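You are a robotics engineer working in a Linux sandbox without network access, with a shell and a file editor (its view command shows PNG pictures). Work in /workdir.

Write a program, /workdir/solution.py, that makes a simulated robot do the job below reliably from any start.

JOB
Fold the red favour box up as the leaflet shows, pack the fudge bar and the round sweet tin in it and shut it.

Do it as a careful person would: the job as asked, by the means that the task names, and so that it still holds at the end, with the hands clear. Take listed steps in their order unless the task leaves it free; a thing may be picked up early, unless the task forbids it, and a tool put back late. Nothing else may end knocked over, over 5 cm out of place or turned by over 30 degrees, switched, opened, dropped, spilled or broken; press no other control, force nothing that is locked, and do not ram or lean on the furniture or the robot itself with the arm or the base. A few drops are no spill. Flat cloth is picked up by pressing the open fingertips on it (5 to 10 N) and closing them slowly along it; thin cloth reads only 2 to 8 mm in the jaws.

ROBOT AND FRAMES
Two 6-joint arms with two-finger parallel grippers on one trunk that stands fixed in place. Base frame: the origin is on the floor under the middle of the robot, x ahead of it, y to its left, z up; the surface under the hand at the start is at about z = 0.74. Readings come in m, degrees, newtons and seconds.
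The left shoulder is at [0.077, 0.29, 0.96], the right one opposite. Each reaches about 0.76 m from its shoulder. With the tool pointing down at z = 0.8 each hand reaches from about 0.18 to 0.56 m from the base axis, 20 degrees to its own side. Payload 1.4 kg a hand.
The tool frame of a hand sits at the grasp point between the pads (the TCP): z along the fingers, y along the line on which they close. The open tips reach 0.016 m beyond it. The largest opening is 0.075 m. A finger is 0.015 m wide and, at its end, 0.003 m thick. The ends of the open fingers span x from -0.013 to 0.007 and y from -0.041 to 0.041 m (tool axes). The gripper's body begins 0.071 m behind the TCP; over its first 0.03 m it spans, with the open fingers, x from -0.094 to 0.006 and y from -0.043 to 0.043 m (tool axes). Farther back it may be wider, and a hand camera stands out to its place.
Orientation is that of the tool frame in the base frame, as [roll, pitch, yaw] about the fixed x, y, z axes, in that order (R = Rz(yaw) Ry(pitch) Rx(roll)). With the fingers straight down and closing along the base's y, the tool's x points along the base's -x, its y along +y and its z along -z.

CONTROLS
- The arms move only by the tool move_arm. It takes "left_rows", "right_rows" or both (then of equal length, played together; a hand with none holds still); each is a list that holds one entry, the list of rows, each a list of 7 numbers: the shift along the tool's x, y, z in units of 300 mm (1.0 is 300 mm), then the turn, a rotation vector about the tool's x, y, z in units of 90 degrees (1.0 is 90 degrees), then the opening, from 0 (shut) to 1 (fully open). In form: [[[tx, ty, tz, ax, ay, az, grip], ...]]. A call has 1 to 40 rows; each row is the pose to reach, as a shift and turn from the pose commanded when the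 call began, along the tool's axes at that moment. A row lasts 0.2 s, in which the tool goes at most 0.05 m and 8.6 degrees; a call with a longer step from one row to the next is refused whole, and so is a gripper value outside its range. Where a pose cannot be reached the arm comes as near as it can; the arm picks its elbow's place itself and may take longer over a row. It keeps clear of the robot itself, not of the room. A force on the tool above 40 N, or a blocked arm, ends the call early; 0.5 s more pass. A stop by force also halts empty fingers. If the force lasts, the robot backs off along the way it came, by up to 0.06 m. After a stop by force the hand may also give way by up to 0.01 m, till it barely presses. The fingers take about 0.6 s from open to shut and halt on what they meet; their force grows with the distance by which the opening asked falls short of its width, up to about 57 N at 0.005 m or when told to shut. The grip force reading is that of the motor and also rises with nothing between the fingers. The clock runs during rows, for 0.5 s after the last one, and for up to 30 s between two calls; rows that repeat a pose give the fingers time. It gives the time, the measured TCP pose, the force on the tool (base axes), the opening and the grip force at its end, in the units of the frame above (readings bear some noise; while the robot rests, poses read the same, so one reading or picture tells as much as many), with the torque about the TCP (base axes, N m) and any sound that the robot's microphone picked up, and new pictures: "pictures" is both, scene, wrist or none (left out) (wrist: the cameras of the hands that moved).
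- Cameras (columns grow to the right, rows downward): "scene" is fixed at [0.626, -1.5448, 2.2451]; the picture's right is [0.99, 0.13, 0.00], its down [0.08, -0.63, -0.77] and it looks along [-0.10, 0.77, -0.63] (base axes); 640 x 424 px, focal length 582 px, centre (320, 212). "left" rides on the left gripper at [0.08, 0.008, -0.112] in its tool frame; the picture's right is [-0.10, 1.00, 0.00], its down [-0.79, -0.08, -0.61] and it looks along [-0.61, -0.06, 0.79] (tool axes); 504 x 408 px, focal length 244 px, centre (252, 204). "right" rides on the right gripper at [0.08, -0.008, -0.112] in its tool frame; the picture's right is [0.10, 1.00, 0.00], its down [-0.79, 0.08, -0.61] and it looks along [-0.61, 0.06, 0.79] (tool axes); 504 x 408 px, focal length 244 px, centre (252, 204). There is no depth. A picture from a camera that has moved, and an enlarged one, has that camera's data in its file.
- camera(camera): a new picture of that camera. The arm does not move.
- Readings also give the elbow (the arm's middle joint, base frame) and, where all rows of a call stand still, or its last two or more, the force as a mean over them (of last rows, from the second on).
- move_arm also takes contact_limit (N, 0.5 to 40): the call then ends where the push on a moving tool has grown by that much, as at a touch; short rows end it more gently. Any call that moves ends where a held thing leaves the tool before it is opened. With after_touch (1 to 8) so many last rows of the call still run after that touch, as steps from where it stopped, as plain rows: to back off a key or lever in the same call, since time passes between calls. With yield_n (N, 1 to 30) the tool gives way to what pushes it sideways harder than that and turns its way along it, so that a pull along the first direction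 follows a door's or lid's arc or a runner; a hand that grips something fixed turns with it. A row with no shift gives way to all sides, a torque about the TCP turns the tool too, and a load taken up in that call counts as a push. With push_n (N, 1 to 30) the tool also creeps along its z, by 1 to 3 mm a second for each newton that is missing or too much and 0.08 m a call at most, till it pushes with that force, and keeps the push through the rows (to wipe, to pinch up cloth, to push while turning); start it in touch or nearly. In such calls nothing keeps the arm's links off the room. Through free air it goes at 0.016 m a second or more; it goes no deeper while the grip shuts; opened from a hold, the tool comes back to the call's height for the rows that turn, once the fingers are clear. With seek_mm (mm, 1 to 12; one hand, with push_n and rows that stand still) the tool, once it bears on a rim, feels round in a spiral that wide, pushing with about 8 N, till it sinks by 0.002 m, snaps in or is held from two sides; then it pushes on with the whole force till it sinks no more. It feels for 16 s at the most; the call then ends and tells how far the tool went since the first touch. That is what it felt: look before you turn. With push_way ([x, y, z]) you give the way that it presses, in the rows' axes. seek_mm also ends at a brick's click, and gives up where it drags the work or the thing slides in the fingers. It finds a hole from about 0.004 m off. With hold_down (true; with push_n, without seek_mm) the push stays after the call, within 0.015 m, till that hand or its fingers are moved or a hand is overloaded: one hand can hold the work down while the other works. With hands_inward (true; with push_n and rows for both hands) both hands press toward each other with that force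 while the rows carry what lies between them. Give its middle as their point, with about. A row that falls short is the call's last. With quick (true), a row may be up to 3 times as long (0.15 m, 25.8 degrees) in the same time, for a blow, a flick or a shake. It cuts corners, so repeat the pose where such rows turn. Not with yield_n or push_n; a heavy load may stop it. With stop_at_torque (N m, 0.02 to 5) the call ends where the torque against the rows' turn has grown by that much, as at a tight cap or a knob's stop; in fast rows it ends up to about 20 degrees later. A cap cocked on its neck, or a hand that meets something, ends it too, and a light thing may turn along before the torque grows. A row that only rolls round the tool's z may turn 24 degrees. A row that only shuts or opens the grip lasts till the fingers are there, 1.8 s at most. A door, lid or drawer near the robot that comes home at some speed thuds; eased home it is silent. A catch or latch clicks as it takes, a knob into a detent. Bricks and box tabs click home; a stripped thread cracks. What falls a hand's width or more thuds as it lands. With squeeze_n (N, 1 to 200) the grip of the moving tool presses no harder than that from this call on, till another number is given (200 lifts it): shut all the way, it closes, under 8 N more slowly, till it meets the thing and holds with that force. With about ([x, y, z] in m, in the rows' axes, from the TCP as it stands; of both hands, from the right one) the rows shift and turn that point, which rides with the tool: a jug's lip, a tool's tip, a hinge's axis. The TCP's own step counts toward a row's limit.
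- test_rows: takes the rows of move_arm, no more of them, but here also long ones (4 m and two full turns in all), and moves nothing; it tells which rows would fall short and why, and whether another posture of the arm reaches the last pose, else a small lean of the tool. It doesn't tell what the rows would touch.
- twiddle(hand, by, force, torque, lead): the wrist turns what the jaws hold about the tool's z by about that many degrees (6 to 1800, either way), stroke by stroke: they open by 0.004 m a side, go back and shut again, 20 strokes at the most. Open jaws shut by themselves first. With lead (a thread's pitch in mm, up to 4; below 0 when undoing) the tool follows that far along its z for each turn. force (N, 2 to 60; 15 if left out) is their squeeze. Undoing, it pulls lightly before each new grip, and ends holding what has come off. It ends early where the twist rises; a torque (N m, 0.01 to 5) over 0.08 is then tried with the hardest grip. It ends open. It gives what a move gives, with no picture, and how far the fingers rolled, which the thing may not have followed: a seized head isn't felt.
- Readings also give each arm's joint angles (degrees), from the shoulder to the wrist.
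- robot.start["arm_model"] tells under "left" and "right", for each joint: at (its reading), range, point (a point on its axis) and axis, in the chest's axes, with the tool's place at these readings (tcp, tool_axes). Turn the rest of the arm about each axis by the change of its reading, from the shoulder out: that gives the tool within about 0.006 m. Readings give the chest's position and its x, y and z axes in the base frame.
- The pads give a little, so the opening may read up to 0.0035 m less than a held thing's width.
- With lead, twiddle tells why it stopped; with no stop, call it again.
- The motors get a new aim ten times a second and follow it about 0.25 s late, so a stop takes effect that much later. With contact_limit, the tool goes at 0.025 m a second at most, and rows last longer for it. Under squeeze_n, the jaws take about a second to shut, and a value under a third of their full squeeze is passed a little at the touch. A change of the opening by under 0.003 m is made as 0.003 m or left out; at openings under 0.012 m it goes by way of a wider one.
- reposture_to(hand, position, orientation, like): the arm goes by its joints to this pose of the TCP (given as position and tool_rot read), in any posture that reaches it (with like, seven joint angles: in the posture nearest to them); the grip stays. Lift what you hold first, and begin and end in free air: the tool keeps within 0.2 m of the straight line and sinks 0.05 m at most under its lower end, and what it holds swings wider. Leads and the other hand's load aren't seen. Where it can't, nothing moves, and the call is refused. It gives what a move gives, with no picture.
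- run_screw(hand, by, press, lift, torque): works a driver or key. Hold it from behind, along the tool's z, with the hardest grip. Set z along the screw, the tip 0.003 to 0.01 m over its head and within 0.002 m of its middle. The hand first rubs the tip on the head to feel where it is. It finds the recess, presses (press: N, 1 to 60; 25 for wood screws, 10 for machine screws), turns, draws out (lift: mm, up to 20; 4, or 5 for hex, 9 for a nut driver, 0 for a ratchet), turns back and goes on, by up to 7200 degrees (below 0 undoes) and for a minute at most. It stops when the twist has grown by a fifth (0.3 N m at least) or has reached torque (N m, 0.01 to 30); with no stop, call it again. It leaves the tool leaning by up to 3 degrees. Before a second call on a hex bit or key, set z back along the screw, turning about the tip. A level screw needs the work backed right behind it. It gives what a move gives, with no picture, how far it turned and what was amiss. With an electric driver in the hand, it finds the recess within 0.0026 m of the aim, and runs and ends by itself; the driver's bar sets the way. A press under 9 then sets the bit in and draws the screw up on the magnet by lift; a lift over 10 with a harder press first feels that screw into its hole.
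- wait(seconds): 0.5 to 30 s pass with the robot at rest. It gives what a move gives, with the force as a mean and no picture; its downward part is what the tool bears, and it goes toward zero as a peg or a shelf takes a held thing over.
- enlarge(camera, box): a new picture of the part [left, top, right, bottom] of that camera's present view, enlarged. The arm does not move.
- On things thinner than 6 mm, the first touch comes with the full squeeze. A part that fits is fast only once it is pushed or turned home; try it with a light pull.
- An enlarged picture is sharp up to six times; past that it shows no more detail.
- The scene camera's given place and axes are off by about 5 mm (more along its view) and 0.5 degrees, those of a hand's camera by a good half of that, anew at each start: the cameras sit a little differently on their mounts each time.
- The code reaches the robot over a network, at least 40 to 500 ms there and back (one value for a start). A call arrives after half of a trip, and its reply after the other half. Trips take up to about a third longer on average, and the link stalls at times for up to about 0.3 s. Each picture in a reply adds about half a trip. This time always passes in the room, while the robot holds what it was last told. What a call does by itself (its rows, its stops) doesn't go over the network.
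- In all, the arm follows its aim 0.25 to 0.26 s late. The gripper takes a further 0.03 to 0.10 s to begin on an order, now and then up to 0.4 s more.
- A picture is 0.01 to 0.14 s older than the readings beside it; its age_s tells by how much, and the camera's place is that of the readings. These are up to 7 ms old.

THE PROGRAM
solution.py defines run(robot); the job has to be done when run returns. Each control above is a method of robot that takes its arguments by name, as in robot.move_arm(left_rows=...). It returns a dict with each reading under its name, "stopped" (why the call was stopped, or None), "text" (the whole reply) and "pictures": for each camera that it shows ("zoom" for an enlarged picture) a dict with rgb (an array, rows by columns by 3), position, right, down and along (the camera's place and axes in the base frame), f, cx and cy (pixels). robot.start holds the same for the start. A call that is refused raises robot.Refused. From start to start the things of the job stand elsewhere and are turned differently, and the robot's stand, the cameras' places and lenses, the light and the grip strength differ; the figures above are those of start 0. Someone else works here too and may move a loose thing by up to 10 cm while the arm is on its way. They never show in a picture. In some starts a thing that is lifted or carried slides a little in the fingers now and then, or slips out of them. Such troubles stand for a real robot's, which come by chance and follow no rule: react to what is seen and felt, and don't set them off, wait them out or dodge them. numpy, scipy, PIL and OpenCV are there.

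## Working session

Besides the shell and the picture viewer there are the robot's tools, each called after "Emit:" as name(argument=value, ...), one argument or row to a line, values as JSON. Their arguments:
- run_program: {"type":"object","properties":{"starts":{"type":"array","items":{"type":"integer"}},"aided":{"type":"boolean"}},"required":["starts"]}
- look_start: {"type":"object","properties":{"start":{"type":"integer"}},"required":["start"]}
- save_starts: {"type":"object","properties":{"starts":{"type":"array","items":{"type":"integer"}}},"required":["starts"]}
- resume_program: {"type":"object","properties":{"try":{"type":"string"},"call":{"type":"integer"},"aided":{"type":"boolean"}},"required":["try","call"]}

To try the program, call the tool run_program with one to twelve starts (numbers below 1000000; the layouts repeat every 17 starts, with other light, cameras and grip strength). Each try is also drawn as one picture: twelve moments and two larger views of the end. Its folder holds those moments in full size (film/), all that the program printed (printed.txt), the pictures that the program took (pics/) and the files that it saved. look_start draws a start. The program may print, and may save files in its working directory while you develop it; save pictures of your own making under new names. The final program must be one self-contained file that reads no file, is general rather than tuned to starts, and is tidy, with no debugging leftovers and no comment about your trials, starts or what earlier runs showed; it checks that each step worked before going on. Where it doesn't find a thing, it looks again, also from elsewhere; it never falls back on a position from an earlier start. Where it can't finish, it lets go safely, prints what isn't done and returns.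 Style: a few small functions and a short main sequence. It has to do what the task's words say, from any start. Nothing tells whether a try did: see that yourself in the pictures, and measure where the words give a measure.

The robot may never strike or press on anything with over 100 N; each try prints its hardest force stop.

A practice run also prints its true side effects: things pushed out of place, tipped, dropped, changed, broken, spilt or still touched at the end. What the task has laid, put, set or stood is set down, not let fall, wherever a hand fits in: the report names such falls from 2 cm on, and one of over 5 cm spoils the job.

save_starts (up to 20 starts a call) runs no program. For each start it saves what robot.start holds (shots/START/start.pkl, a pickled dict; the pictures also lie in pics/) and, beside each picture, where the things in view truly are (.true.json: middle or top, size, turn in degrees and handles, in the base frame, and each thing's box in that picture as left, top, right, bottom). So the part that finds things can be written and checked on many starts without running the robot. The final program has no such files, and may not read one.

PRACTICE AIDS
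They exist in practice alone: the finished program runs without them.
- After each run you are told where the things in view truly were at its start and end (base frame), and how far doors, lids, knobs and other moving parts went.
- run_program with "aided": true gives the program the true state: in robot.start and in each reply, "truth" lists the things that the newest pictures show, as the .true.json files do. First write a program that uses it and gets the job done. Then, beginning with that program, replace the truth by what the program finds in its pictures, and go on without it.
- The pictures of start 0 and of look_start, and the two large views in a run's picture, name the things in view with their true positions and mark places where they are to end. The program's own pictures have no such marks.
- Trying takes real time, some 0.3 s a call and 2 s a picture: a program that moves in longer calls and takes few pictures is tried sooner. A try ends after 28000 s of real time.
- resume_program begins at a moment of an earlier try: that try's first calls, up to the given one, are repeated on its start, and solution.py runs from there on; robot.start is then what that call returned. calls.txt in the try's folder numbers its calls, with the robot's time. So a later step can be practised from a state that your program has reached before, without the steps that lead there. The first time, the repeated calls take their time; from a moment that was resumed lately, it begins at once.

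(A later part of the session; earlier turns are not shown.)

```bash
cd /workdir/dev
cat > /tmp/e.py <<'E'
from ed import *
sub('a','def true_links(','''def pose_in_range(hand, joints):
    """The tool's pose at these joint angles, leant back as far as their ranges demand."""
    T = link_poses(hand, joints)[-1]
    for _ in range(5):
        near = link_poses(hand, joints_for(hand, T).clip(LOWEST, HIGHEST))[-1]
        if np.allclose(near, T):
            break
        T[:3, :3] = blend(T, near, 0.5)[:3, :3]
    return near


def true_links(''')
sub('c',"link_poses(self.hand, np.clip(joints + self.slack + preload, LOWEST, HIGHEST))[-1]","pose_in_range(self.hand, joints + self.slack + preload)")
sub('g',"(90, 3), (115, 5), (143, 12)","(90, 3), (115, 5), (136, 5)")
fn('e','''
def watch(arm, place, target, roll=None):
    """Take the open hand to this place, with its camera on the target and, if given, its wrist at this roll, as near as it can."""
    poses = tips_at(place)
    misses = np.degrees(np.arccos(unit(apply(inv(poses @ arm.rig.tracker.mounts[arm.hand]), target)) @ SIGHT))
    if roll is not None:
        misses = np.maximum(misses, 0.8 * abs(joints_for(arm.hand, poses)[:, 5] - roll))
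    poses, misses = poses[misses < 50], misses[misses < 50]
    costs = arm.strain(Step(poses, JAWS))[1].sum(0) + misses**2 / 10
    arm.begin(Step(poses[costs < costs.min(initial=IMPOSSIBLE) + 12], JAWS))
''')
sub('f','grip = clamping(rig, "front wall", (55 * arm.side, -98), jaws=0.04)','grip = clamping(rig, "front wall", (55 * arm.side, -98), {"front wall": max(rig.angle("front wall"), 72)}, 0.046)')
sub('f','arm.rig.expect({"front wall": 72})','arm.rig.expect({"front wall": 68})')
E
./py /tmp/e.py; grep -h "^\. .*\(drag\|het_front.* 5[0-9] e\|oop_fr\|carry\)\|look ratchet.*fw" /workdir/runs/056_start{0,12}/log.txt | cut -c1-110; sed -n '/^class Tracker/,$p' src/b_vision.py
```

```text
. 52 drag l 87 237 60 e 0 1 -1 F 0 2 -1 w0.0 [353 115 -76] 
. 60 drag l -69 96 60 e 3 0 -1 F 0 0 -2 w0.0 [340 114 -75] 
. 73 het_front l 58 -74 50 e -2 -5 -1 F 2 1 0 w74.9  
+ 76 look ratchet_front 195/197 68/74 128/135  d 1 -1 0 fw:2/0
. 86 het_front l 58 -73 50 e -2 -4 -1 F 2 0 0 w75.0 [340 113 -75] fw:20 
+ 89 look ratchet_front 198/203 63/72 130/134  d 0 0 0 fw:19/20
. 99 het_front l 58 -73 50 e -2 -4 -1 F 1 1 -1 w75.0  fw:33 
+ 102 look ratchet_front 195/201 61/72 129/136  d 0 0 0 fw:32/33
. 104 oop_front l 55 -100 7 e -5 -2 -1 F 0 -1 1 w75.0  
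. 105 oop_front l 63 -74 41 e 3 3 2 F 0 0 -1 w3.0 [340 111 -74 z6 t4] fw:68 bw:3 
. 109 carry l 22 -69 42 e 0 2 0 F 2 0 -1 w3.0 [349 138 -86 z7 t4] 
. 51 drag l -2 46 62 e -2 1 0 F 0 0 -1 w0.0 [408 216 -76] 
. 59 drag l 0 53 61 e 1 1 0 F 0 0 -1 w0.0 [406 215 -76] 
. 67 drag l 0 53 61 e 0 0 0 F -1 0 -2 w0.0 [405 215 -76] 
. 75 drag l -69 -31 62 e 1 1 0 F -1 0 -1 w0.0 [404 215 -76] 
. 83 drag l -70 -30 62 e 0 2 0 F 0 0 -1 w0.0 [404 214 -76] 
. 91 drag l -70 -31 61 e 0 2 0 F 1 1 -1 w0.0  
. 99 drag l -70 -31 61 e 0 1 0 F 0 0 -3 w0.0 [403 214 -76] 
. 107 drag l -69 -31 62 e 1 1 0 F -1 1 -1 w0.0  
. 120 het_front l 58 -74 50 e -2 -5 -1 F 2 2 0 w75.1  
+ 123 look ratchet_front 179/181 56/77 108/115  d 0 1 -1 fw:1/0
. 133 het_front l 59 -73 50 e -1 -4 -1 F 1 2 0 w75.1  
+ 136 look ratchet_front 179/181 71/77 109/115  d 0 1 -1 fw:1/0
. 146 het_front l 58 -74 50 e -2 -5 -1 F 2 1 -1 w75.1 [402 213 -76] 
+ 149 look ratchet_front 178/181 71/76 107/114  d 0 1 -1 fw:4/4
. 159 het_front l 58 -73 50 e -2 -4 -1 F 1 1 -1 w75.1 [403 213 -76] fw:22 
+ 162 look ratchet_front 179/183 69/74 99/109  d 0 1 0 fw:21/22
. 164 oop_front l 58 -101 8 e -2 -2 0 F 0 0 1 w75.1  
. 165 oop_front l 63 -65 44 e 3 12 5 F 2 2 0 w2.5 [418 212 -76] fw:71 
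. 169 carry l 52 -140 47 e 2 6 1 F 2 2 1 w2.5 [366 193 -88 z1 t1] 
class Tracker:
    """A Kalman filter for the box's pose, its crease angles and the errors of the arms and the cameras.

    It is fed with the edges of the box and of the fingers in the pictures.
    """

    def __init__(self, mounts):
        self.mounts, self.state = mounts, np.zeros(88)
        self.doubt = np.diag(np.r_[[1] * 22, ERROR_SPREAD, ERROR_SPREAD, JITTER_SPREAD, JITTER_SPREAD,
                                   MOUNT_SPREAD, MOUNT_SPREAD, 2.5 * MOUNT_SPREAD]**2)

    def links(self, hand, joints):
        return true_links(hand, joints, self.state[ERRORS[hand]])

    def reset(self, index, spread, value=None):
        """Forget what was known of these entries of the state."""
        index = np.arange(len(self.state))[index]
        self.doubt[index] = self.doubt[:, index] = 0
        self.doubt[index, index] = np.square(spread)
        if value is not None:
            self.state[index] = value

    def mount(self, view, state):
        return self.mounts[view.camera] @ pose(*np.split(state[..., MOUNT[view.camera]], 2, -1))

    def camera(self, view, state):
        if view.camera == "scene":
            return self.mount(view, state)
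        tool = true_links(view.camera, view.arms[view.camera][0], state[..., ERRORS[view.camera]])[..., -1, :, :]
        return tool @ pose(*np.split(state[..., JITTER[view.camera]], 2, -1)) @ self.mount(view, state)

    def hide_robot(self, view):
        balls = [hull(self.links(hand, joints), width) for hand, (joints, width) in view.arms.items()]
        radii = [BALL_RADIUS + (0.003 if hand == view.camera else 0.01) for hand in view.arms]
        view.draw_robot(apply(inv(self.camera(view, self.state)), np.vstack([*balls, BEAM_BALLS])),
                        np.hstack([*radii, np.full(len(BEAM_BALLS), 0.052)]))

    def panels_seen(self, view, state):
        return panel_poses(inv(self.camera(view, state)) @ floor_pose(state), state[..., ANGLES].T)

    def edges(self, view, state):
        """The pixels of the rims of the box and of the fingers, and the way out at each."""
        rims, T = [box_rims(self.panels_seen(view, state))[:2]], inv(self.mount(view, state))
        if view.camera != "scene" and view.arms[view.camera][1] > 0.07:
            for side in (1, -1):
                rims.append((apply(T, (FINGER_RIM[0] + view.arms[view.camera][1] / 2 * Y) * (1, side, 1)),
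                             apply(T, side * FINGER_RIM[1] * (1, side, 1)) - T[..., None, :3, 3]))
        return view.edges(*(np.concatenate(part, -2) for part in zip(*rims)))

    def search(self, views, state, index, spread, far):
        """The state with these entries changed to what fits the pictures best; `spread` moves the rims about so `far`."""
        rims = []
        for view in views:
            poses = self.panels_seen(view, state)
            points, along = (part[view.due(poses)[0]][::2] for part in box_rims(poses)[:2])
            rims.append((view, apply(inv(poses["floor"]), points), along @ poses["floor"][:3, :3]))

        def scores(states, tolerance):
            return sum(view.support(apply(T, points), apply(T, along) - T[:, None, :3, 3], tolerance).sum(1)
                       for view, points, along in rims for T in [inv(self.camera(view, states)) @ floor_pose(states)])

        best, reach = state[None], far
        for tolerance in [t for t in (0.03, 0.015, 0.008) if t < far] + [0.004]:
            count = int(np.clip(24 * (reach / tolerance)**3, 400, 40000))
            states = best[np.arange(count) % len(best)]
            states[len(best):, index] += RANDOM.uniform(-1, 1, (count - len(best), 3)) * spread * reach / far
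            merits = np.concatenate([scores(part, tolerance) for part in np.array_split(states, count // 400)])
            best, reach = states[np.argsort(-merits, kind="stable")[:8]], 0.8 * tolerance
        return best[0]

    def scan(self, views, state, crease):
        """The state with this crease at the angle that fits the pictures best."""
        index = ANGLES.start + CREASES.index(crease)
        change = np.r_[0, np.arange(0, 125, 3) - state[index]]
        states = state + np.outer(change, np.eye(len(state))[index])
        score = -np.minimum((change / 8)**2, 5)
        for view in views:
            poses = self.panels_seen(view, states)
            score += (view.support(*box_rims(poses)[:2], 0.004) * view.due(poses)[0]).sum(1)
        return states[score.argmax()]

    def measure(self, view, state, reach):
        """The edges' offsets from where they are due, their slopes by the state, and the rim points due and found."""
        due, red_beyond = view.due(self.panels_seen(view, state))
        pixels, out = self.edges(view, state + 1e-5 * np.eye(len(state) + 1, len(state), -1))
        offset, seen = view.match(pixels[0], out[0], red_beyond, reach)
        seen[:len(due)] &= due
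        slopes = ((pixels[1:, seen] - pixels[0, seen]) * out[0, seen]).sum(2).T / 1e-5
        return offset[seen], slopes, due[None], (seen & (abs(offset) < 2))[None, :len(due)]

    def fit(self, views, guess):
        """The state near `guess` that fits the pictures, its covariance, and the rim points due and found in each."""
        state, prior = guess, inv(self.doubt)
        guess = np.r_[guess[:ANGLES.stop], self.state[ANGLES.stop:]]
        for reach in (14, 8, 4, 3, 3):
            offset, J, due, found = map(np.concatenate, zip(*(self.measure(view, state, reach) for view in views)))
            step = np.zeros(len(state))
            for _ in range(4):
                weight = 1 / (1 + (reach / 4)**2 + 3 * (offset - J @ step)**2)
                doubt = inv(prior + J.T * weight @ J)
                step = doubt @ (J.T @ (weight * offset) + prior @ (guess - state))
            state = state + step
        return state, doubt, due.sum(1), found.sum(1)
```

```bash
cd /workdir/dev && for f in 056_start12 056_start0 053_start12; do echo $f; grep -h "^\. .*het_front" /workdir/runs/$f/log.txt | grep -v " 5[0-9] e" | cut -c1-90 | sed 's/het_front l//'; done; grep -n "def st_front\|def ratchet" -A22 old/exp_old.py | cut -c1-200 | head -40
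```

```text
056_start12
. 115  57 -72 6 e -3 -3 -1 F 0 1 2 w75.1  
. 117  59 -72 -1 e -1 -3 -2 F -1 -3 17 w74.7  
. 118  59 -72 0 e -1 -3 -2 F 1 -1 16 w67.0  
. 119  57 -61 -4 e -3 0 -5 F -1 -3 10 w50.0 [402 214 -76] 
. 128  57 -71 6 e -3 -2 -1 F 0 0 1 w75.1  
. 130  59 -71 0 e -1 -2 -1 F 0 -1 16 w74.9  
. 131  59 -71 0 e -1 -2 -1 F 0 0 17 w67.1 [402 213 -76] 
. 132  57 -61 -3 e -3 1 -5 F -1 -4 11 w50.2 [401 213 -76] 
. 141  56 -72 6 e -4 -3 -1 F 0 0 2 w75.1  
. 143  59 -71 0 e -1 -2 -1 F -1 -2 19 w74.9  
. 144  58 -70 0 e -2 -1 -1 F 0 -2 14 w67.0  
. 145  56 -62 -4 e -4 -1 -5 F -1 -4 10 w48.2  fw:4 
. 154  57 -71 7 e -3 -2 0 F 0 0 1 w75.1  
. 156  59 -71 0 e -1 -2 -1 F -2 -3 18 w74.9  
. 157  58 -70 0 e -2 -1 -1 F 0 -1 17 w65.3  
. 158  56 -66 2 e -4 -5 0 F -1 -4 14 w60.5  fw:53 
056_start0
. 68  56 -72 6 e -4 -3 -1 F -1 0 2 w74.7  
. 70  56 -72 -2 e -4 -3 -3 F 1 0 16 w74.7  
. 71  56 -72 -2 e -4 -3 -3 F -1 0 11 w67.1  
. 72  56 -58 -7 e -4 4 -8 F 0 -5 8 w48.8 [339 114 -75] 
. 81  56 -69 7 e -4 0 -1 F 0 0 1 w74.9  
. 83  56 -72 -1 e -4 -3 -3 F -3 -2 16 w74.7  
. 84  56 -71 -1 e -4 -2 -2 F 1 -1 15 w65.7 [339 113 -75] 
. 85  54 -63 -2 e -6 -1 -4 F 1 -4 10 w60.0  fw:49 
. 94  56 -71 7 e -4 -2 0 F -1 0 2 w75.0  
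. 96  56 -70 -1 e -4 -1 -2 F -1 -2 15 w74.9  
. 97  57 -69 -1 e -3 0 -2 F -1 -1 14 w61.7 [339 113 -75] 
. 98  56 -62 -2 e -4 0 -4 F 0 -4 13 w56.2  fw:70 
053_start12
. 77  58 -73 7 e -2 -4 0 F 0 -1 0 w74.9  
. 79  59 -71 -1 e -1 -2 -2 F -2 -2 18 w74.9  
. 80  59 -72 -1 e -1 -3 -2 F -1 -2 12 w67.0  
. 81  58 -59 -6 e -2 2 -7 F -1 -3 12 w49.0  fw:5 
. 90  58 -71 6 e -2 -2 -1 F -1 0 1 w75.1  
. 92  59 -72 0 e -1 -3 -1 F -1 -1 18 w74.9  
. 93  58 -70 0 e -2 -1 -1 F 1 -1 16 w67.1 [417 228 -76] 
. 94  56 -64 -1 e -4 -3 -2 F 1 -5 13 w60.5  fw:54 
. 95  58 -73 49 e -2 -4 -2 F 1 2 -1 w75.1 [419 227 -76] fw:22 
53:def st_front(rig):
54-    a=rig.left;sync(rig);c='front wall'
55-    pinch(a,c,-.06,15,1,2)
56-    G=lambda k,r=.028:rig.hinge(c)@pose(turn=(k-90)*X)@hand_at((-.06,0,r),(-sin(15),0,-cos(15)),X)
57-    out=rig.hinge(c)[:3,1];a.move([pose(.028*out+.04*Z)@G(75,.014),pose(.028*out)@G(75,.014)])
58-    a.move([pose(.03*out)@G(75,.014),G(75,.028),G(75,.028)],jaws=[.045,0,0],pace=.008);show(a,'closed')
59-    k=settle(a,c)
60-    bend(a,c,[90,115,143],k,force=[-3*Z,-5*Z,-12*Z]);rig.call('wait',seconds=3);show(a,'over');bend(a,c,[110,85],143);show(a,'back');settle(a,c)
61-    x,y=rig.box[:2,3];carry(a,.36,.235,-50)
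62-    a.move([a.goal,pose(.09*Z)@a.goal],jaws=JAWS);look(a);show(a,'free')
63-def crease_length(c):
64-    l=apply(inv(PANELS[c].hinge),PANELS[c].outline);return np.ptp(l[abs(l[:,1])<1e-4,0])
65-def torque(rig,c,k): return 4.5*crease_length(c)*np.radians(np.clip(k-rig.tracker.angle(c)+4,0,20))
66-def touch(rig,panel,xy,angles,n=0,off=0):
67-    P=rig.panels(angles);T=P[panel];return Step(tips_at(apply(T,np.r_[xy,-1.4-off]/1000)),P,n*T[:3,2])
68-def free(rig,p,angles=None): return Step(tips_at(apply(rig.box,np.array(p)/1000)),rig.panels(angles))
69-def plan(a,steps,tag=''):
70-    P,c=a.plan(steps);print('plan',tag,a.hand[0],*[f'{i}:'+''.join(f'{n}{v:.0f}' for n,v in zip('jch',r) if v>3) for i,r in enumerate(c) if r.max()>3]);return P
71-def go(a,steps,P,i=0,j=None,pace=.012,**kw): a.move(P[i:j],force=[s.force for s in steps[i:j]],jaws=[s.jaws for s in steps[i:j]],pace=pace,**kw)
72-LEVEL=np.array([spin(Z,side)@spin(Y,180+tilt) for side in range(0,360,10) for tilt in range(-48,49,6)])
73-def press(b,xy,n,states,away=None,jaws=0):
74-    rig=b.rig;p=apply(rig.box,np.r_[xy,1.4]/1000);A=LEVEL if jaws else ATTITUDES
75-    if away: A=A[A[:,:3,2]@rig.box[:3,:3]@unit(np.array(away,float))<-cos(14)]
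```

```bash
cd /workdir/dev && cat > /tmp/e.py <<'E'
from ed import *
fn('g','''
def ratchet_front(arm):
    """One finger pins the floor by the front crease; the other drags the wall's rim up as the hand rolls."""
    def pinch(width, jaws, down=0, above=0, roll=-2):
        pad = np.array([0.004, width / 2, TIP])
        hand = pose(mm(-60, -6, 1.4 + above), roll * X) @ hand_at((0, 0, 0), (-sin(15), 0, -cos(15)), X, pad)
        return Step(arm.rig.hinge("front wall") @ hand, jaws, -down * Z, pad - 0.0075 * Y * (roll < 0))

    approach(arm, pinch(JAWS, JAWS, above=50))
    arm.move(pinch(JAWS, JAWS, above=6))
    arm.trim()
    arm.move(pinch(JAWS, JAWS), pinch(JAWS, JAWS, 15))
    arm.move(*[pinch(0.067, 0.049, 15)] * 5, squeeze_n=7)
    arm.move(*[pinch(arm.width, 0.049, 20, roll=roll) for roll in (-2, -2, 0, 5, 25, 47)], squeeze_n=16)
    arm.move(pinch(JAWS, JAWS, 8, roll=47), pinch(JAWS, JAWS, roll=47), pinch(JAWS, JAWS, above=50), squeeze_n=200)
    arm.rig.expect({"front wall": max(15, arm.rig.angle("front wall") + 7)})
    arm.rig.look()
''')
sub('f',"Step(pose(share * stroke) @ hands, 0, 7 * unit(stroke) - 15 * Z, holding=True) for share in (0, 1.2)))","Step(pose(shift) @ hands, 0, 7 * ahead - 15 * Z, holding=True) for shift in (0 * Z, stroke + 0.009 * ahead)))")
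sub('f',"start, stroke = starts[best], strokes[best]","start, stroke, ahead = starts[best], strokes[best], unit(strokes[best])")
sub('f',"@ WRIST @ stroke > 0","@ WRIST @ ahead > 0")
sub('f',"box_is_at(rig, place, 1.2)","box_is_at(rig, place, 1.3)")
E
./py /tmp/e.py; cat > /tmp/t.py <<'E'
from dry import *
for f in(wingL,wingR,tuck):
  for x,y,yaw in ((.38,.15,-88),(.36,.15,-88),(.40,.15,-88),(.38,.18,-88),(.38,.1,-88),(.38,.04,-88),(.38,.15,-94),(.38,.15,-82),(.38,.1,-94),(.38,.1,-82)): detail(f,(x,y,yaw))
E
./py /tmp/t.py | cut -c1-170
```

```text
wingL (0.38, 0.15, -88)
wingL (0.36, 0.15, -88)
wingL (0.4, 0.15, -88) 18twis:j10
wingL (0.38, 0.18, -88)
wingL (0.38, 0.1, -88)
wingL (0.38, 0.04, -88)
wingL (0.38, 0.15, -94) 4twis:j20 11twis:c11
wingL (0.38, 0.15, -82)
wingL (0.38, 0.1, -94)
wingL (0.38, 0.1, -82)
wingR (0.38, 0.15, -88)
wingR (0.36, 0.15, -88)
wingR (0.4, 0.15, -88)
wingR (0.38, 0.18, -88)
wingR (0.38, 0.1, -88)
wingR (0.38, 0.04, -88)
wingR (0.38, 0.15, -94) 11twis:c11
wingR (0.38, 0.15, -82)
wingR (0.38, 0.1, -94) 11twis:c11
wingR (0.38, 0.1, -82)
tuck (0.38, 0.15, -88)
tuck (0.36, 0.15, -88)
tuck (0.4, 0.15, -88)
tuck (0.38, 0.18, -88)
tuck (0.38, 0.1, -88)
tuck (0.38, 0.04, -88) 18twis:j12 25twis:j9
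tuck (0.38, 0.15, -94)
tuck (0.38, 0.15, -82) 18twis:j11 25twis:j10
tuck (0.38, 0.1, -94)
tuck (0.38, 0.1, -82) 18twis:j10 25twis:j11
```

```bash
cd /workdir/dev && cat >> harness.py <<'E'
def ranges(arm,*steps):
    C=np.array([arm.strain(s)[1] for s in steps]);ok=C[:,0]<IMPOSSIBLE
    print('M ok',*[f'{o.sum()}' for o in ok],'all',*[f"{I(-10*steps[1].pose[i,:3,2]@arm.rig.box[:3,:3])}|{I(10*steps[1].pose[i,:3,0]@arm.rig.box[:3,:3])}:{I(C[:,:,i].max(0))};" for i in np.flatnonzero(ok.sum(0)>=ok.sum(0).max())[::2]])
E
cat >> exp.py <<'E'
def st_tw(rig):
    carry(rig.right, WING_ZONE);hold(rig.right);c='left lid wing';print('M',estr(rig),rig.tracker.state[ERRORS['left']][6:12])
    ranges(rig.left,clamping(rig,c,(-130,205),jaws=.04,back=.05),*[clamping(rig,c,(-130,205),{c:a}) for a in(0,20,40,60,80,90,98)])
E
./two 0 5 tw from=lock set="CHEAT=1" >/dev/null; cat /tmp/o0 /tmp/o5 | grep ^M
```

```text
M (372 141 -86) l:-5 [-0.  -0.3  0.3  0.3 -1.   0.6]
M ok 19 50 51 26 24 24 24 24 all -5 1 9|-9 -1 -5:54 643 0; -3 1 9|-9 0 -3:46 680 0; -2 1 10|-10 0 -2:47 781 0; -1 1 10|-10 0 -1:56 840 0;
MARK tw 238 t=295 [376 145 -86 z9 t8] fw:84 bw:84 rfe:89 rbe:89 row:89 rwt:89 riw:90 lfe:89 lbe:89 low:89 lwt:89 liw:90
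M (381 163 -92) l:-4 [-0.  -0.8  0.3  0.8  2.1  0.3]
M ok 6 48 52 35 24 23 23 24 all -1 1 10|-10 0 -1:60 834 0; 1 1 10|-10 0 1:56 1080 0;
MARK tw 228 t=285 [381 162 -91] fw:90 bw:84 rfe:90 rbe:89 row:89 rwt:88 riw:91 lfe:90 lbe:89 low:89 lwt:88 liw:91
```

```bash
cd /workdir/dev && cat > /tmp/t.py <<'E'
from dry import *
import dry
def tw(hand,l):
    def f(p):
        r=rig_at(p,**F,l=l,**(dict(llw=88,rlw=88) if hand=='tuck' else {}));a=r.right if hand=='tuck' else getattr(r,hand);hold(a.other)
        twist(a,"tuck flap", (72, 297), 108) if hand=='tuck' else twist(a,f'{hand} lid wing',(130*a.side,205),98)
    return f
for hand in sys.argv[1:]:
  for x,y in((.35,.08),(.35,.16),(.39,.08),(.39,.16),(.39,.22)):
    print(hand,x,y,*[f'{yaw}:'+'/'.join(f'{min(99,cost(tw(hand,l),(x,y,yaw))):.0f}' for l in(-8,0)) for yaw in range(-110,-50,10)],flush=True)
E
./py /tmp/t.py left tuck > /tmp/a & ./py /tmp/t.py right; wait; cat /tmp/a; grep -h "MARK" /workdir/runs/04[2-9]*/log.txt /workdir/runs/050*/log.txt| cut -c1-200 | tail -5
```

```text
right 0.35 0.08 -110:5/79 -100:2/32 -90:2/11 -80:4/2 -70:99/14 -60:99/99
right 0.35 0.16 -110:3/41 -100:2/15 -90:2/11 -80:2/2 -70:99/11 -60:99/99
right 0.39 0.08 -110:2/23 -100:2/12 -90:2/2 -80:47/2 -70:99/99 -60:99/99
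right 0.39 0.16 -110:5/20 -100:2/11 -90:2/3 -80:28/2 -70:99/99 -60:99/99
right 0.39 0.22 -110:99/99 -100:66/99 -90:7/3 -80:13/4 -70:99/40 -60:99/99
left 0.35 0.08 -110:99/99 -100:99/6 -90:12/2 -80:2/2 -70:2/11 -60:2/78
left 0.35 0.16 -110:99/99 -100:99/41 -90:99/8 -80:15/2 -70:2/2 -60:2/11
left 0.39 0.08 -110:99/99 -100:99/25 -90:59/2 -80:2/2 -70:2/11 -60:2/21
left 0.39 0.16 -110:99/99 -100:99/99 -90:99/13 -80:33/2 -70:2/2 -60:2/3
left 0.39 0.22 -110:99/99 -100:99/99 -90:99/99 -80:99/11 -70:22/2 -60:2/2
tuck 0.35 0.08 -110:99/99 -100:99/99 -90:99/99 -80:56/99 -70:99/99 -60:99/99
tuck 0.35 0.16 -110:99/99 -100:99/99 -90:17/37 -80:21/28 -70:39/35 -60:99/99
tuck 0.39 0.08 -110:99/99 -100:99/99 -90:46/33 -80:19/99 -70:99/99 -60:99/99
tuck 0.39 0.16 -110:61/99 -100:20/41 -90:4/9 -80:13/24 -70:99/40 -60:99/99
tuck 0.39 0.22 -110:99/99 -100:7/8 -90:2/4 -80:6/5 -70:36/25 -60:99/99
MARK shut 293 t=604 [425 169 -0 -35 0] fw:90 bw:91 l:3 tf:52 rfe:90 rbe:90 row:90 rwt:91 riw:89 rlw:86 lfe:90 lbe:90 low:90 lwt:81 liw:99 llw:90
MARK lower 284 t=566 [414 168 -0 -53 0] fw:90 bw:91 l:47 tf:53 rfe:90 rbe:90 row:90 rwt:91 riw:88 rlw:88 lfe:90 lbe:90 low:90 lwt:81 liw:99 llw:90
MARK shut 306 t=615 [426 178 -0 -55 0] fw:91 bw:91 l:67 tf:41 rfe:90 rbe:90 row:90 rwt:90 riw:89 rlw:89 lfe:90 lbe:90 low:90 lwt:81 liw:99 llw:90
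MARK lower 278 t=563 [416 172 -0 -53 0] fw:90 bw:91 l:28 tf:53 rfe:90 rbe:90 row:90 rwt:91 riw:88 rlw:86 lfe:90 lbe:90 low:90 lwt:81 liw:99 llw:90
MARK shut 304 t=615 [416 172 -0 -53 0] fw:89 bw:91 l:91 tf:89 rfe:90 rbe:90 row:90 rwt:91 riw:89 rlw:89 lfe:90 lbe:90 low:90 lwt:81 liw:99 llw:90
```

```bash
cd /workdir/dev && cat > /tmp/e.py <<'E'
from ed import *
sub('g',"WING_ZONE = (0.37, 0, -91), (0.39, 0.16, -85)","WING_ZONE = (0.365, 0.04, -79), (0.385, 0.15, -73)")
sub('g',"TUCK_ZONE = (0.385, 0.165, -88), (0.415, 0.21, -82)","TUCK_ZONE = (0.39, 0.18, -91), (0.405, 0.205, -87)")
sub('g',"    carry(arm.other, WING_ZONE)","    carry(arm.other, WING_ZONE if arm is rig.left else TUCK_ZONE)")
E
./py /tmp/e.py;  B=1 ./two 0 5 wl-end from=lock set="CHEAT=1"
```

```text
== 0
! 232 look hold 176/251 174/250  d -1 0 0 l:-6/-0
. 239 carry r 58 -66 33 e -1 -1 1 F 0 0 0 w2.4 [376 148 -80 z9 t8] 
! 243 look carry 91/242 48/235 36/139 LOST d 0 -3 0
! 248 look twist 157/279 43/192 53/141 LOST d 0 0 0
. 250 twist l -139 28 185 e 0 0 0 F 0 0 0 w30.0 [376 148 -80 z8 t7] tf:-2 rwt:79 riw:100 lwt:79 liw:100 llw:45 Lf+/llw=79 Lf-/llw=91 Lf-top/tf=5
! 253 look twist 82/228 82/188 40/125 LOST d -1 -1 0 llw:50/45
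! 257 look sweep 111/244 12/85 44/126 LOST d 1 0 0
. 258 sweep l -105 32 132 e 0 0 0 F 0 0 0 w-1.8 [379 143 -81 z8 t7] llw:88 Lf+/llw=4 Lf-/llw=7
! 261 look sweep 178/323 29/55 39/130 LOST d -3 5 1 llw:94/88
MARK wl 261 t=324 [379 144 -81 z8 t7] fw:83 bw:83 rfe:89 rbe:89 row:89 rwt:79 riw:100 lfe:89 lbe:89 low:89 lwt:79 liw:100 llw:88
! 266 look hold 179/300 42/83 165/230  d -4 -2 0 l:-9/-1
! 270 look hold 157/269 85/175 171/232  d -3 -1 0 l:-8/-1
. 273 carry l -90 -25 34 e 2 2 1 F 0 -1 1 w2.4 [407 175 -88] l:0 
! 277 look carry 172/288 65/111 147/184  d 1 -1 0 l:-5/0
! 282 look twist 82/128 62/106 82/199 LOST d 0 0 0
. 284 twist r 139 28 185 e 0 0 0 F 0 0 0 w30.0 [407 173 -89] rlw:45 Rf+/rlw=97 Rf-/rlw=98 Rf+top/tf=9
! 287 look twist 106/187 59/102 96/144  d 0 -1 0 l:-2/4 rlw:37/45 llw:91/86
! 291 look sweep 68/140 48/103 92/148 LOST d 0 0 0
. 292 sweep r 105 26 128 e 0 0 0 F 0 0 0 w-1.8 [412 178 -88] fw:86 l:0 rlw:73 llw:85 Rf+/rlw=4 Rf-/rlw=5
! 295 look sweep 86/216 47/102 89/168 LOST d -5 -5 -1 rlw:94/73
! Failed: the right lid wing is not folded far enough
. 295  r 111 19 128 e 0 0 0 F 0 0 0 w-1.8  
 real 45s
== 5
. 234 twist l -139 33 187 e 0 0 0 F 0 0 0 w30.0 [374 154 -77] llw:46 Lf+/llw=119 Lf-/llw=107 Lf-top/tf=15
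! 237 look twist 129/227 98/169 63/109  d 5 0 0 llw:47/46
. 242 sweep l -105 29 130 e 0 0 0 F 0 0 0 w-1.8 [379 149 -79] llw:76 Lf-/llw=4 Lf+/llw=5
! 245 look sweep 134/233 97/165 74/107  d 4 0 0 llw:81/76
! Failed: the left lid wing is not folded far enough
. 245  r 57 -68 31 e 4 2 -3 F 0 1 7 w2.4  
 real 21s
```

```bash
cd /workdir/dev && cat > /tmp/e.py <<'E'
from ed import *
fn('exp.py','''
def st_w88(rig):
    rig.robot.set_angles({'wing':92});rig.expect({'left lid wing':88,'right lid wing':88});rig.look()
''','st_tw')
E
./py /tmp/e.py; (python3 go.py local 5 w88,tuck,toD,fudge,tin,shut,end from=lock set="CHEAT=1" v='?!M' > /tmp/bg 2>&1 &) ; sleep 3; python3 go.py real 0 sur-end set="CHEAT=1"
```

```text
(no output)
```

Emit:
run_program(
  starts=[0,5,12],
  aided=true,
)

```text
start 0: the program ran to its end; ended at 141 s after 108 calls; force stops 0; side effects: favour front is still touched; picture: runs/057_start0/film.png
truly, at the start (base frame, m): red favour box middle [0.265, 0.124, 0.741], turned -60.0 degrees; fudge bar middle [0.551, -0.088, 0.758], turned -94.0 degrees; red favour box inside top [0.269, 0.126, 0.743], turned -60.0 degrees; round sweet tin middle [0.655, -0.102, 0.759], turned -98.0 degrees; red favour box right inner wall middle [0.372, -0.059, 0.741], turned to 0.0 degrees (shut 90.0, open 0.0); red favour box right front ear middle [0.249, -0.042, 0.741], turned to -0.0 degrees (shut 90.0, open 0.0); red favour box right wall top middle [0.354, -0.029, 0.741], turned to 0.0 degrees (shut 90.0, open 0.0); red favour box right outer wall middle [0.336, 0.002, 0.741], turned to 0.0 degrees (shut 90.0, open 0.0); red favour box back wall middle [0.351, 0.174, 0.741], turned to -0.0 degrees (shut 90.0, open 0.0); red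 favour box right back ear middle [0.418, 0.057, 0.741], turned to 0.0 degrees (shut 90.0, open 0.0); red favour box front wall middle [0.18, 0.074, 0.741], turned to 0.0 degrees (shut 90.0, open 0.0); red favour box left back ear middle [0.282, 0.29, 0.741], turned to 0.0 degrees (shut 90.0, open 0.0); red favour box lid middle [0.435, 0.223, 0.741], turned to 0.0 degrees (shut 90.0, open 0.0); red favour box left outer wall middle [0.194, 0.246, 0.741], turned to 0.0 degrees (shut 90.0, open 0.0); red favour box right lid wing middle [0.497, 0.119, 0.741], turned to 0.0 degrees (shut 90.0, open 0.0); red favour box left lid wing middle [0.375, 0.328, 0.741], turned to 0.0 degrees (shut 90.0, open 0.0)
truly, at the end (base frame, m): red favour box middle [0.358, 0.131, 0.742], turned -86.0 degrees; fudge bar middle [0.558, -0.092, 0.758], turned -93.0 degrees; red favour box inside top [0.362, 0.132, 0.743], turned -86.0 degrees; round sweet tin middle [0.662, -0.104, 0.759], turned -97.0 degrees; red favour box front wall middle [0.287, 0.126, 0.773], turned to 81.2 degrees (shut 90.0, open 0.0); red favour box left front ear middle [0.276, 0.26, 0.772], turned to -1.3 degrees (shut 90.0, open 0.0); red favour box left outer wall middle [0.347, 0.272, 0.742], turned to 0.1 degrees (shut 90.0, open 0.0); red favour box left wall top middle [0.344, 0.308, 0.742], turned to 0.0 degrees (shut 90.0, open 0.0); red favour box left inner wall middle [0.342, 0.343, 0.742], turned to 0.0 degrees (shut 90.0, open 0.0); red favour box back wall middle [0.457, 0.139, 0.742], turned to -0.0 degrees (shut 90.0, open 0.0); red favour box left back ear middle [0.445, 0.273, 0.742], turned to 0.1 degrees (shut 90.0, open 0.0); red favour box right front ear middle [0.297, -0.009, 0.772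], turned to -1.3 degrees (shut 90.0, open 0.0); red favour box right outer wall middle [0.369, -0.009, 0.742], turned to 0.5 degrees (shut 90.0, open 0.0); red favour box right wall top middle [0.372, -0.045, 0.742], turned to -0.0 degrees (shut 90.0, open 0.0); red favour box right back ear middle [0.466, 0.004, 0.742], turned to 0.6 degrees (shut 90.0, open 0.0); red favour box right inner wall middle [0.374, -0.08, 0.742], turned to -0.0 degrees (shut 90.0, open 0.0)
truly, parts that move: red favour box right inner wall turns from 90 (shut) to 0 (open) degrees: 0 at the start, 0 to 0.1 on the way, -0 at the end; red favour box right front ear turns from 90 (shut) to 0 (open) degrees: -0 at the start, -1.3 to 0.1 on the way, -1.3 at the end; red favour box right wall top turns from 90 (shut) to 0 (open) degrees: 0 at the start, -0.1 to 0 on the way, -0 at the end; red favour box right outer wall turns from 90 (shut) to 0 (open) degrees: 0 at the start, 0 to 0.7 on the way, 0.5 at the end; red favour box back wall turns from 90 (shut) to 0 (open) degrees: -0 at the start, -0 to 0.7 on the way, -0 at the end; red favour box right back ear turns from 90 (shut) to 0 (open) degrees: 0 at the start, 0 to 0.6 on the way, 0.6 at the end; red favour box front wall turns from 90 (shut) to 0 (open) degrees: 0 at the start, 0 to 135.2 on the way, 81.2 at the end; red favour box left back ear turns from 90 (shut) to 0 (open) degrees: 0 at the start, 0 to 0.1 on the way, 0.1 at the end

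start 5: the program ran to its end; ended at 243 s after 163 calls; force stops 0; side effects: favour is still touched; favour flap is still touched; picture: runs/057_start5/film.png
truly, at the start (base frame, m): red favour box middle [0.261, 0.248, 0.741], turned -32.0 degrees; fudge bar middle [0.459, -0.063, 0.758], turned -174.0 degrees; red favour box inside top [0.263, 0.252, 0.743], turned -32.0 degrees; round sweet tin middle [0.463, -0.168, 0.759], turned -178.0 degrees; red favour box back wall middle [0.313, 0.333, 0.741], turned to -0.0 degrees (shut 90.0, open 0.0); red favour box right outer wall middle [0.381, 0.174, 0.741], turned to 0.0 degrees (shut 90.0, open 0.0); red favour box right back ear middle [0.427, 0.26, 0.741], turned to 0.0 degrees (shut 90.0, open 0.0); red favour box front wall middle [0.209, 0.164, 0.741], turned to 0.0 degrees (shut 90.0, open 0.0); red favour box right wall top middle [0.411, 0.155, 0.741], turned to 0.0 degrees (shut 90.0, open 0.0); red favour box right front ear middle [0.324, 0.094, 0.741], turned to -0.0 degrees (shut 90.0, open 0.0); red favour box right inner wall middle [0.441, 0.136, 0.741], turned to 0.0 degrees (shut 90.0, open 0.0); red favour box lid middle [0.364, 0.415, 0.741], turned to 0.0 degrees (shut 90.0, open 0.0); red favour box left outer wall middle [0.141, 0.323, 0.741], turned to 0.0 degrees (shut 90.0, open 0.0); red favour box left back ear middle [0.198, 0.402, 0.741], turned to 0.0 degrees (shut 90.0, open 0.0); red favour box right lid wing middle [0.468, 0.352, 0.741], turned to 0.0 degrees (shut 90.0, open 0.0); water jug middle [0.425, -0.665, 0.865], turned 135.0 degrees
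truly, at the end (base frame, m): red favour box middle [0.325, 0.185, 0.741], turned -97.0 degrees; fudge bar middle [0.448, -0.089, 0.758], turned -166.0 degrees; red favour box inside top [0.329, 0.185, 0.743], turned -97.0 degrees; round sweet tin middle [0.466, -0.192, 0.759], turned -170.0 degrees; red favour box right outer wall middle [0.308, 0.045, 0.742], turned to 0.2 degrees (shut 90.0, open 0.0); red favour box right back ear middle [0.355, 0.046, 0.766], turned to 0.2 degrees (shut 90.0, open 0.0); red favour box right wall top middle [0.303, 0.01, 0.742], turned to -0.2 degrees (shut 90.0, open 0.0); red favour box tuck flap middle [0.237, 0.196, 0.903], turned to 2.0 degrees (shut 90.0, open 0.0); red favour box right front ear middle [0.236, 0.06, 0.772], turned to -1.3 degrees (shut 90.0, open 0.0); red favour box right lid wing middle [0.289, 0.067, 0.839], turned to 1.2 degrees (shut 90.0, open 0.0); red favour box right inner wall middle [0.299, -0.025, 0.742], turned to -0.3 degrees (shut 90.0, open 0.0); red favour box back wall middle [0.371, 0.18, 0.767], turned to 128.1 degrees (shut 90.0, open 0.0); red favour box front wall middle [0.253, 0.194, 0.773], turned to 78.7 degrees (shut 90.0, open 0.0); red favour box left lid wing middle [0.319, 0.308, 0.839], turned to 0.2 degrees (shut 90.0, open 0.0); red favour box lid middle [0.305, 0.188, 0.838], turned to 7.8 degrees (shut 90.0, open 0.0); red favour box left front ear middle [0.269, 0.328, 0.772], turned to -1.1 degrees (shut 90.0, open 0.0)
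truly, parts that move: red favour box back wall turns from 90 (shut) to 0 (open) degrees: -0 at the start, -0.1 to 128.1 on the way, 128.1 at the end; red favour box right outer wall turns from 90 (shut) to 0 (open) degrees: 0 at the start, 0 to 1.8 on the way, 0.2 at the end; red favour box right back ear turns from 90 (shut) to 0 (open) degrees: 0 at the start, 0 to 1.7 on the way, 0.2 at the end; red favour box front wall turns from 90 (shut) to 0 (open) degrees: 0 at the start, 0 to 136.7 on the way, 78.7 at the end; red favour box right wall top turns from 90 (shut) to 0 (open) degrees: 0 at the start, -1.6 to 0 on the way, -0.2 at the end; red favour box right front ear turns from 90 (shut) to 0 (open) degrees: -0 at the start, -3.1 to -0 on the way, -1.3 at the end; red favour box right inner wall turns from 90 (shut) to 0 (open) degrees: 0 at the start, -1.6 to 0 on the way, -0.3 at the end; red favour box lid turns from 90 (shut) to 0 (open) degrees: 0 at the start, -0.3 to 7.8 on the way, 7.8 at the end

start 12: the program ran to its end; ended at 385 s after 242 calls; force stops 0; side effects: favour left front ear is still touched; favour left back ear is still touched; picture: runs/057_start12/film.png
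truly, at the start (base frame, m): red favour box middle [0.444, 0.228, 0.741], turned -76.0 degrees; fudge bar middle [0.495, -0.188, 0.758], turned 148.0 degrees; red favour box inside top [0.447, 0.229, 0.743], turned -76.0 degrees; round sweet tin middle [0.434, -0.274, 0.759], turned 144.0 degrees; shredded paper tuft middle [0.378, -0.616, 0.983], turned -60.0 degrees; left small pail handle middle [0.397, -0.658, 0.929], turned to -0.0 degrees (shut 0.0, open 266.0); small tin pail middle [0.362, -0.678, 0.925], turned -60.0 degrees; red favour box front wall middle [0.348, 0.204, 0.741], turned to 0.0 degrees (shut 90.0, open 0.0); shredded paper tuft middle [0.424, -0.695, 0.983], turned -60.0 degrees; red favour box right front ear middle [0.381, 0.073, 0.741], turned to -0.0 degrees (shut 90.0, open 0.0); red favour box left front ear middle [0.316, 0.335, 0.741], turned to -0.0 degrees (shut 90.0, open 0.0); red favour box right outer wall middle [0.477, 0.091, 0.741], turned to 0.0 degrees (shut 90.0, open 0.0); water jug middle [-0.02, -0.57, 0.865], turned 90.0 degrees; red favour box right wall top middle [0.486, 0.056, 0.741], turned to 0.0 degrees (shut 90.0, open 0.0); red favour box left outer wall middle [0.41, 0.365, 0.741], turned to 0.0 degrees (shut 90.0, open 0.0); sweets parts board middle [0.466, -0.229, 0.744], turned 144.0 degrees
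truly, at the end (base frame, m): red favour box middle [0.373, 0.207, 0.742], turned -85.0 degrees; fudge bar middle [0.495, -0.188, 0.758], turned 148.0 degrees; red favour box inside top [0.377, 0.207, 0.743], turned -85.0 degrees; round sweet tin middle [0.434, -0.274, 0.759], turned 144.0 degrees; red favour box right front ear middle [0.344, 0.093, 0.773], turned to 78.1 degrees (shut 90.0, open 0.0); red favour box left front ear middle [0.325, 0.319, 0.773], turned to 69.6 degrees (shut 90.0, open 0.0); red favour box left back ear middle [0.4, 0.322, 0.772], turned to 75.3 degrees (shut 90.0, open 0.0); red favour box right back ear middle [0.417, 0.102, 0.773], turned to 83.9 degrees (shut 90.0, open 0.0); red favour box right outer wall middle [0.384, 0.067, 0.748], turned to 11.3 degrees (shut 90.0, open 0.0); red favour box left outer wall middle [0.361, 0.347, 0.742], turned to 0.7 degrees (shut 90.0, open 0.0); red favour box left lid wing middle [0.429, 0.333, 0.873], turned to -1.4 degrees (shut 90.0, open 0.0); red favour box right lid wing middle [0.448, 0.091, 0.873], turned to -1.3 degrees (shut 90.0, open 0.0); red favour box right wall top middle [0.386, 0.032, 0.756], turned to -0.7 degrees (shut 90.0, open 0.0); red favour box front wall middle [0.306, 0.202, 0.774], turned to 90.0 degrees (shut 90.0, open 0.0); red favour box back wall middle [0.438, 0.212, 0.774], turned to 91.1 degrees (shut 90.0, open 0.0); red favour box lid middle [0.438, 0.212, 0.872], turned to -1.1 degrees (shut 90.0, open 0.0)
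truly, parts that move: left small pail handle turns from 0 (shut) to 266 (open) degrees: -0 at the start, -0 to -0 on the way, -0 at the end; red favour box front wall turns from 90 (shut) to 0 (open) degrees: 0 at the start, 0 to 134.7 on the way, 90 at the end; red favour box right front ear turns from 90 (shut) to 0 (open) degrees: -0 at the start, -0.7 to 89.3 on the way, 78.1 at the end; red favour box left front ear turns from 90 (shut) to 0 (open) degrees: -0 at the start, -0.7 to 72.9 on the way, 69.6 at the end; red favour box right outer wall turns from 90 (shut) to 0 (open) degrees: 0 at the start, -0.4 to 42.2 on the way, 11.3 at the end; red favour box right wall top turns from 90 (shut) to 0 (open) degrees: 0 at the start, -0.7 to 9.5 on the way, -0.7 at the end; red favour box left outer wall turns from 90 (shut) to 0 (open) degrees: 0 at the start, 0 to 4.8 on the way, 0.7 at the end; red favour box left inner wall turns from 90 (shut) to 0 (open) degrees: 0 at the start, 0 to 1 on the way, 1 at the end
```

```bash
cd /workdir/dev; B=1 ./logs 057; cut -c1-150 /tmp/bg
```

```text
== 057_start0
+ 45 sight fudge 1.18 d -3 0 1 0
MARK sur 45 t=60 [265 124 -60]
+ 91 look carry 183/184 53/54 79/101  d 0 0 0
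!LIMIT left [94.2 45.4 35.9 -4.1 49.7 51.3]
. 94 end_front l 55 -77 44 e -2 -6 0 F 1 0 0 w2.9 [348 132 -87 z1 t1] fw:86 
! 97 look overfold_front 173/176 50/51 59/106  d -6 1 -1
. 98 let_go l 42 -78 97 e 2 1 1 F 1 -1 -2 w39.7 [354 131 -86] fw:76 
MARK front 98 t=129 [354 131 -86] fw:76
. 108 end_front l -56 -68 30 e 0 2 0 F 0 -1 4 w2.3 [358 131 -86] fw:81 
! <run_path>.Failed: the right hand cannot reach its place
== 057_start12
+ 45 sight fudge 1.38 d 4 -1 1 2
MARK sur 45 t=59 [444 228 -76]
+ 99 look carry 187/192 53/55 101/127  d 0 1 0
!LIMIT left [103.8  48.1  41.8  -3.   56.2  45.8]
. 106 let_go l 47 -73 95 e 3 2 0 F 0 -1 -1 w40.1 [361 193 -85] fw:74 bw:-0 
MARK front 106 t=138 [361 193 -85] fw:74 l:2
+ 141 look fold_back_wall 173/178 8/17 83/114  d 0 0 0 bw:67/68 l:2/1
MARK back 141 t=207 [355 193 -85] fw:78 bw:68
+ 203 look sweep 173/181 47/57 82/90  d 1 1 0 rfe:73/72
MARK ears 203 t=310 [366 204 -87] fw:83 bw:58 rfe:72 rbe:68 lfe:72 lbe:69
. 233 let_go r 79 -67 78 e -1 1 -2 F -3 2 -1 w40.1  
! 236 look prop_walls 98/148 17/21 91/108  d 0 3 0 fw:90/89 bw:90/92 row:21/1
! plan roll_flap r 0:c654h3711 7:c18
. 242 roll_flap r 102 1 70 e -3 1 -2 F 1 0 -1 w40.1 [373 207 -85] rfe:78 rbe:84 
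! <run_path>.Failed: the right inner wall has not gone over the ears
== 057_start5
+ 45 sight fudge 1.31 d 3 1 1 2
MARK sur 45 t=64 [261 248 -32]
. 88 het_front l 62 -72 51 e 2 -4 -1 F -3 1 1 w75.0 [340 179 -20] 
! 91 look ratchet_front 124/134 59/74 90/98  d -1 -4 0 fw:5/3
+ 121 look carry 179/190 51/54 101/110  d 0 1 0
!LIMIT left [101.4  51.8  31.   -5.8  58.4  38.5]
. 128 let_go l 50 -71 103 e 1 2 1 F 0 -1 -1 w39.9 [328 204 -95] fw:76 
MARK front 128 t=175 [328 204 -95] fw:76
. 146 pin r 98 87 -1 e 6 -3 -2 F 0 0 24 w0.0  
!LIMIT left [134.1  82.7  26.5  -0.2  62.8  23.6]
+ 155 look overfold_front 117/165 38/44 42/88  d 0 0 0 bw:27/26 l:-1/-0
? plan pin r 0:j43 1:j29c20 2:j29c20
+ 162 look fold_back_wall 100/135 15/27 36/46  d 0 0 0 fw:75/79
!NOTE 163 left hand  (row 31: the arm would meet the robot's body; short by 0.012 m and 4.0 degrees)
. 163 back_wall l -60 -123 151 e 0 0 0 F 0 1 2 w75.0  bw:128 l:8 tf:2 
! <run_path>.Failed: the left hand was stopped on its way
MARK w88 215 t=274 [356 192 -97] fw:84 bw:88 rfe:89 rbe:89 row:89 rwt:89 riw:91 rlw:43 lfe:89 lbe:89 low:89 lwt:89 liw:91 llw:43
! 230 look carry 157/228 72/116 186/258  d 1 -4 -1 l:-5/1
! 235 look twist 102/156 65/113  d 1 -6 0
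!STOP force [ -4. -14.  43.]
! Failed: the right hand was stopped on its way
 real 14s
```

```bash
cd /workdir/dev && sed -n '/MARK ears/,$p' /workdir/runs/057_start12/log.txt | cut -c1-130; grep -n "def st_rr" -B14 -A3 old/exp_old.py | cut -c1-250; grep -A12 "MARK ears" /workdir/runs/029*/log.txt | cut -c1-170
```

```text
MARK ears 203 t=310 [366 204 -87] fw:83 bw:58 rfe:72 rbe:68 lfe:72 lbe:69
. 204 end_front l -57 -75 29 e 0 1 1 F 1 3 5 w2.2 [365 204 -88] fw:75 
+ 208 look raise_flap 222/235 45/63 137/147  d 0 1 0
. 209 lip_under l -69 -71 59 e -6 4 0 F 0 0 -1 w2.2 [366 213 -86 z27 t11] fw:67 low:5 
. 210 lip_under r 193 -1 12 e 1 -1 -2 F 3 -2 2 w0.0 [363 211 -87 z28 t11] 
. 211 lip_under l -55 -77 29 e 1 -2 1 F -4 -4 17 w2.2 [361 204 -87] fw:76 row:18 rwt:10 riw:9 low:1 
. 212 aise_flap r 187 -1 55 e 1 -1 -3 F -1 0 2 w0.0 [362 205 -86] row:42 rwt:1 riw:1 
+ 215 look raise_flap 215/230 45/59 84/122  d 0 0 -1 row:41/42 rwt:4/1 riw:-0/1
. 216 let_go l -79 -79 79 e 0 4 1 F 1 0 -1 w40.1 [362 204 -86] 
+ 220 look hold 237/253 186/221 84/122  d 0 1 -1 fw:77/76
+ 224 look hold 214/227 196/221 110/136  d 0 1 -1
. 225 hold r 55 -74 31 e 0 0 0 F 2 0 1 w2.2 [363 205 -87] 
. 226 end_front r 55 -59 29 e 0 6 -3 F 0 -1 9 w2.2 [370 207 -87] fw:88 rfe:83 row:36 
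+ 230 look prop_walls 171/180 46/52 55/60  d 0 0 0
. 232 rop_walls l -117 -3 57 e -2 -2 -3 F 1 3 18 w74.7  bw:92 l:-1 rfe:72 row:1 lbe:71 
. 233 let_go r 79 -67 78 e -1 1 -2 F -3 2 -1 w40.1  
! 236 look prop_walls 98/148 17/21 91/108  d 0 3 0 fw:90/89 bw:90/92 row:21/1
! plan roll_flap r 0:c654h3711 7:c18
+ 240 look roll_flap 141/189 21/26 42/43  d -1 2 0
. 241 roll_flap r 107 -5 11 e 2 -5 -1 F -2 -1 2 w2.2 [373 207 -86] fw:90 rfe:89 rbe:87 row:11 rwt:-1 lfe:70 lbe:75 
. 242 roll_flap r 102 1 70 e -3 1 -2 F 1 0 -1 w40.1 [373 207 -85] rfe:78 rbe:84 
! <run_path>.Failed: the right inner wall has not gone over the ears
. 242  l -74 -2 61 e -2 -1 -5 F 0 1 20 w74.5  
. 242  r 102 1 70 e -3 1 -2 F 1 0 -1 w40.1  
180-        return S
181-    S,P=either(a,make,side);a.travel(P[0],jaws=0)
182-    dirs(rig,P)
183-    for i,j in((1,6),(6,8),(8,9)): go(a,S,P,i,j);a.shoot();show(a,j)
184-    a.move([P[-1]]*2,jaws=0);a.shoot();show(a,'nipped')
185-    if a.width>.0105: raise Failed('jam')
186-    a.move([P[-1],P[-1],pose(.06*Z)@P[-1]],jaws=[0,.04,.04]);look(a);show(a,'free')
187-EDGE=unit(np.array((-.032,0,-.033)))
188-def seat(a,side,s):
189-    rig=a.rig;b=rig.other(a);B=rig.box;e=ATTITUDES[:,:3,:3]@EDGE@B[:3,:3];A=ATTITUDES[(s*e[:,0]>.5)&(e[:,2]>0)&(e[:,2]<.3)];pt=(-.018,0,.001)
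190-    P=pose(apply(B,(s*.101,0,.068)))@A@pose(np.negative(pt));c=a.strain(Step(P,rig.panels(),-10*Z,0,False))[1].sum(0);T=P[c.argmin()];print('seat',c.min(),(T[:3,:3]@EDGE@B[:3,:3]).round(2),(-T[:3,2]@B[:3,:3]).round(2))
191-    a.travel(pose(.02*Z)@T,jaws=0);a.trim()
192-    for f in(10,20,30): a.move([T,T],force=[-f*Z/2,-f*Z],point=pt);look(b);show(a,'top',pt)
193-    off(a);close(b,(s*.1,-.03,.003),.035);look(a);show(a)
194:def st_rr(rig): raise_side(rig.right,'right',1)
195-def st_bars(rig): bars(rig.left,'left',-1)
196-def st_sr(rig): roll_side(rig.right,'right',1);off(rig.left);look(rig.left)
197-def st_rl(rig): park(rig.left);raise_side(rig.left,'left',-1)
MARK ears 116 t=264 [378 237 -0 -89 0] fw:70 bw:57 rfe:75 rbe:74 lfe:74 lbe:73 llw:18
hold l 4.0 [-0.9  0.2 -0.4]
118 closed l tip -55 -78 27 err 0 -1 -1 F 0 0 4 w2.3/50 [378 238 1 -89 0] 
settle [376.3 237.1] -88.9 70 [378 238 1 -89 0] fw:69 bw:57 rfe:75 rbe:74 lfe:74 lbe:73 llw:18
plan right r
120 tilted l tip -71 -74 39 err -8 4 -3 F 1 -1 1 w2.2/50 [381 251 25 -88 13] low:12 
124 raised r tip 92 0 92 err 1 0 -3 F 4 -3 1 w0.0/38 [376 236 1 -89 0] rfe:108 rbe:102 row:97 rwt:6 riw:5 low:1 
127  r tip 187 1 58 err 1 -1 0 F 1 0 2 w0.0/39 [376 237 -0 -89 0] rfe:75 rbe:74 row:45 rwt:1 riw:1 
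MARK rr 127 t=288 [376 237 -0 -89 0] fw:69 bw:58 rfe:75 rbe:74 row:45 lfe:74 lbe:73 llw:18
```

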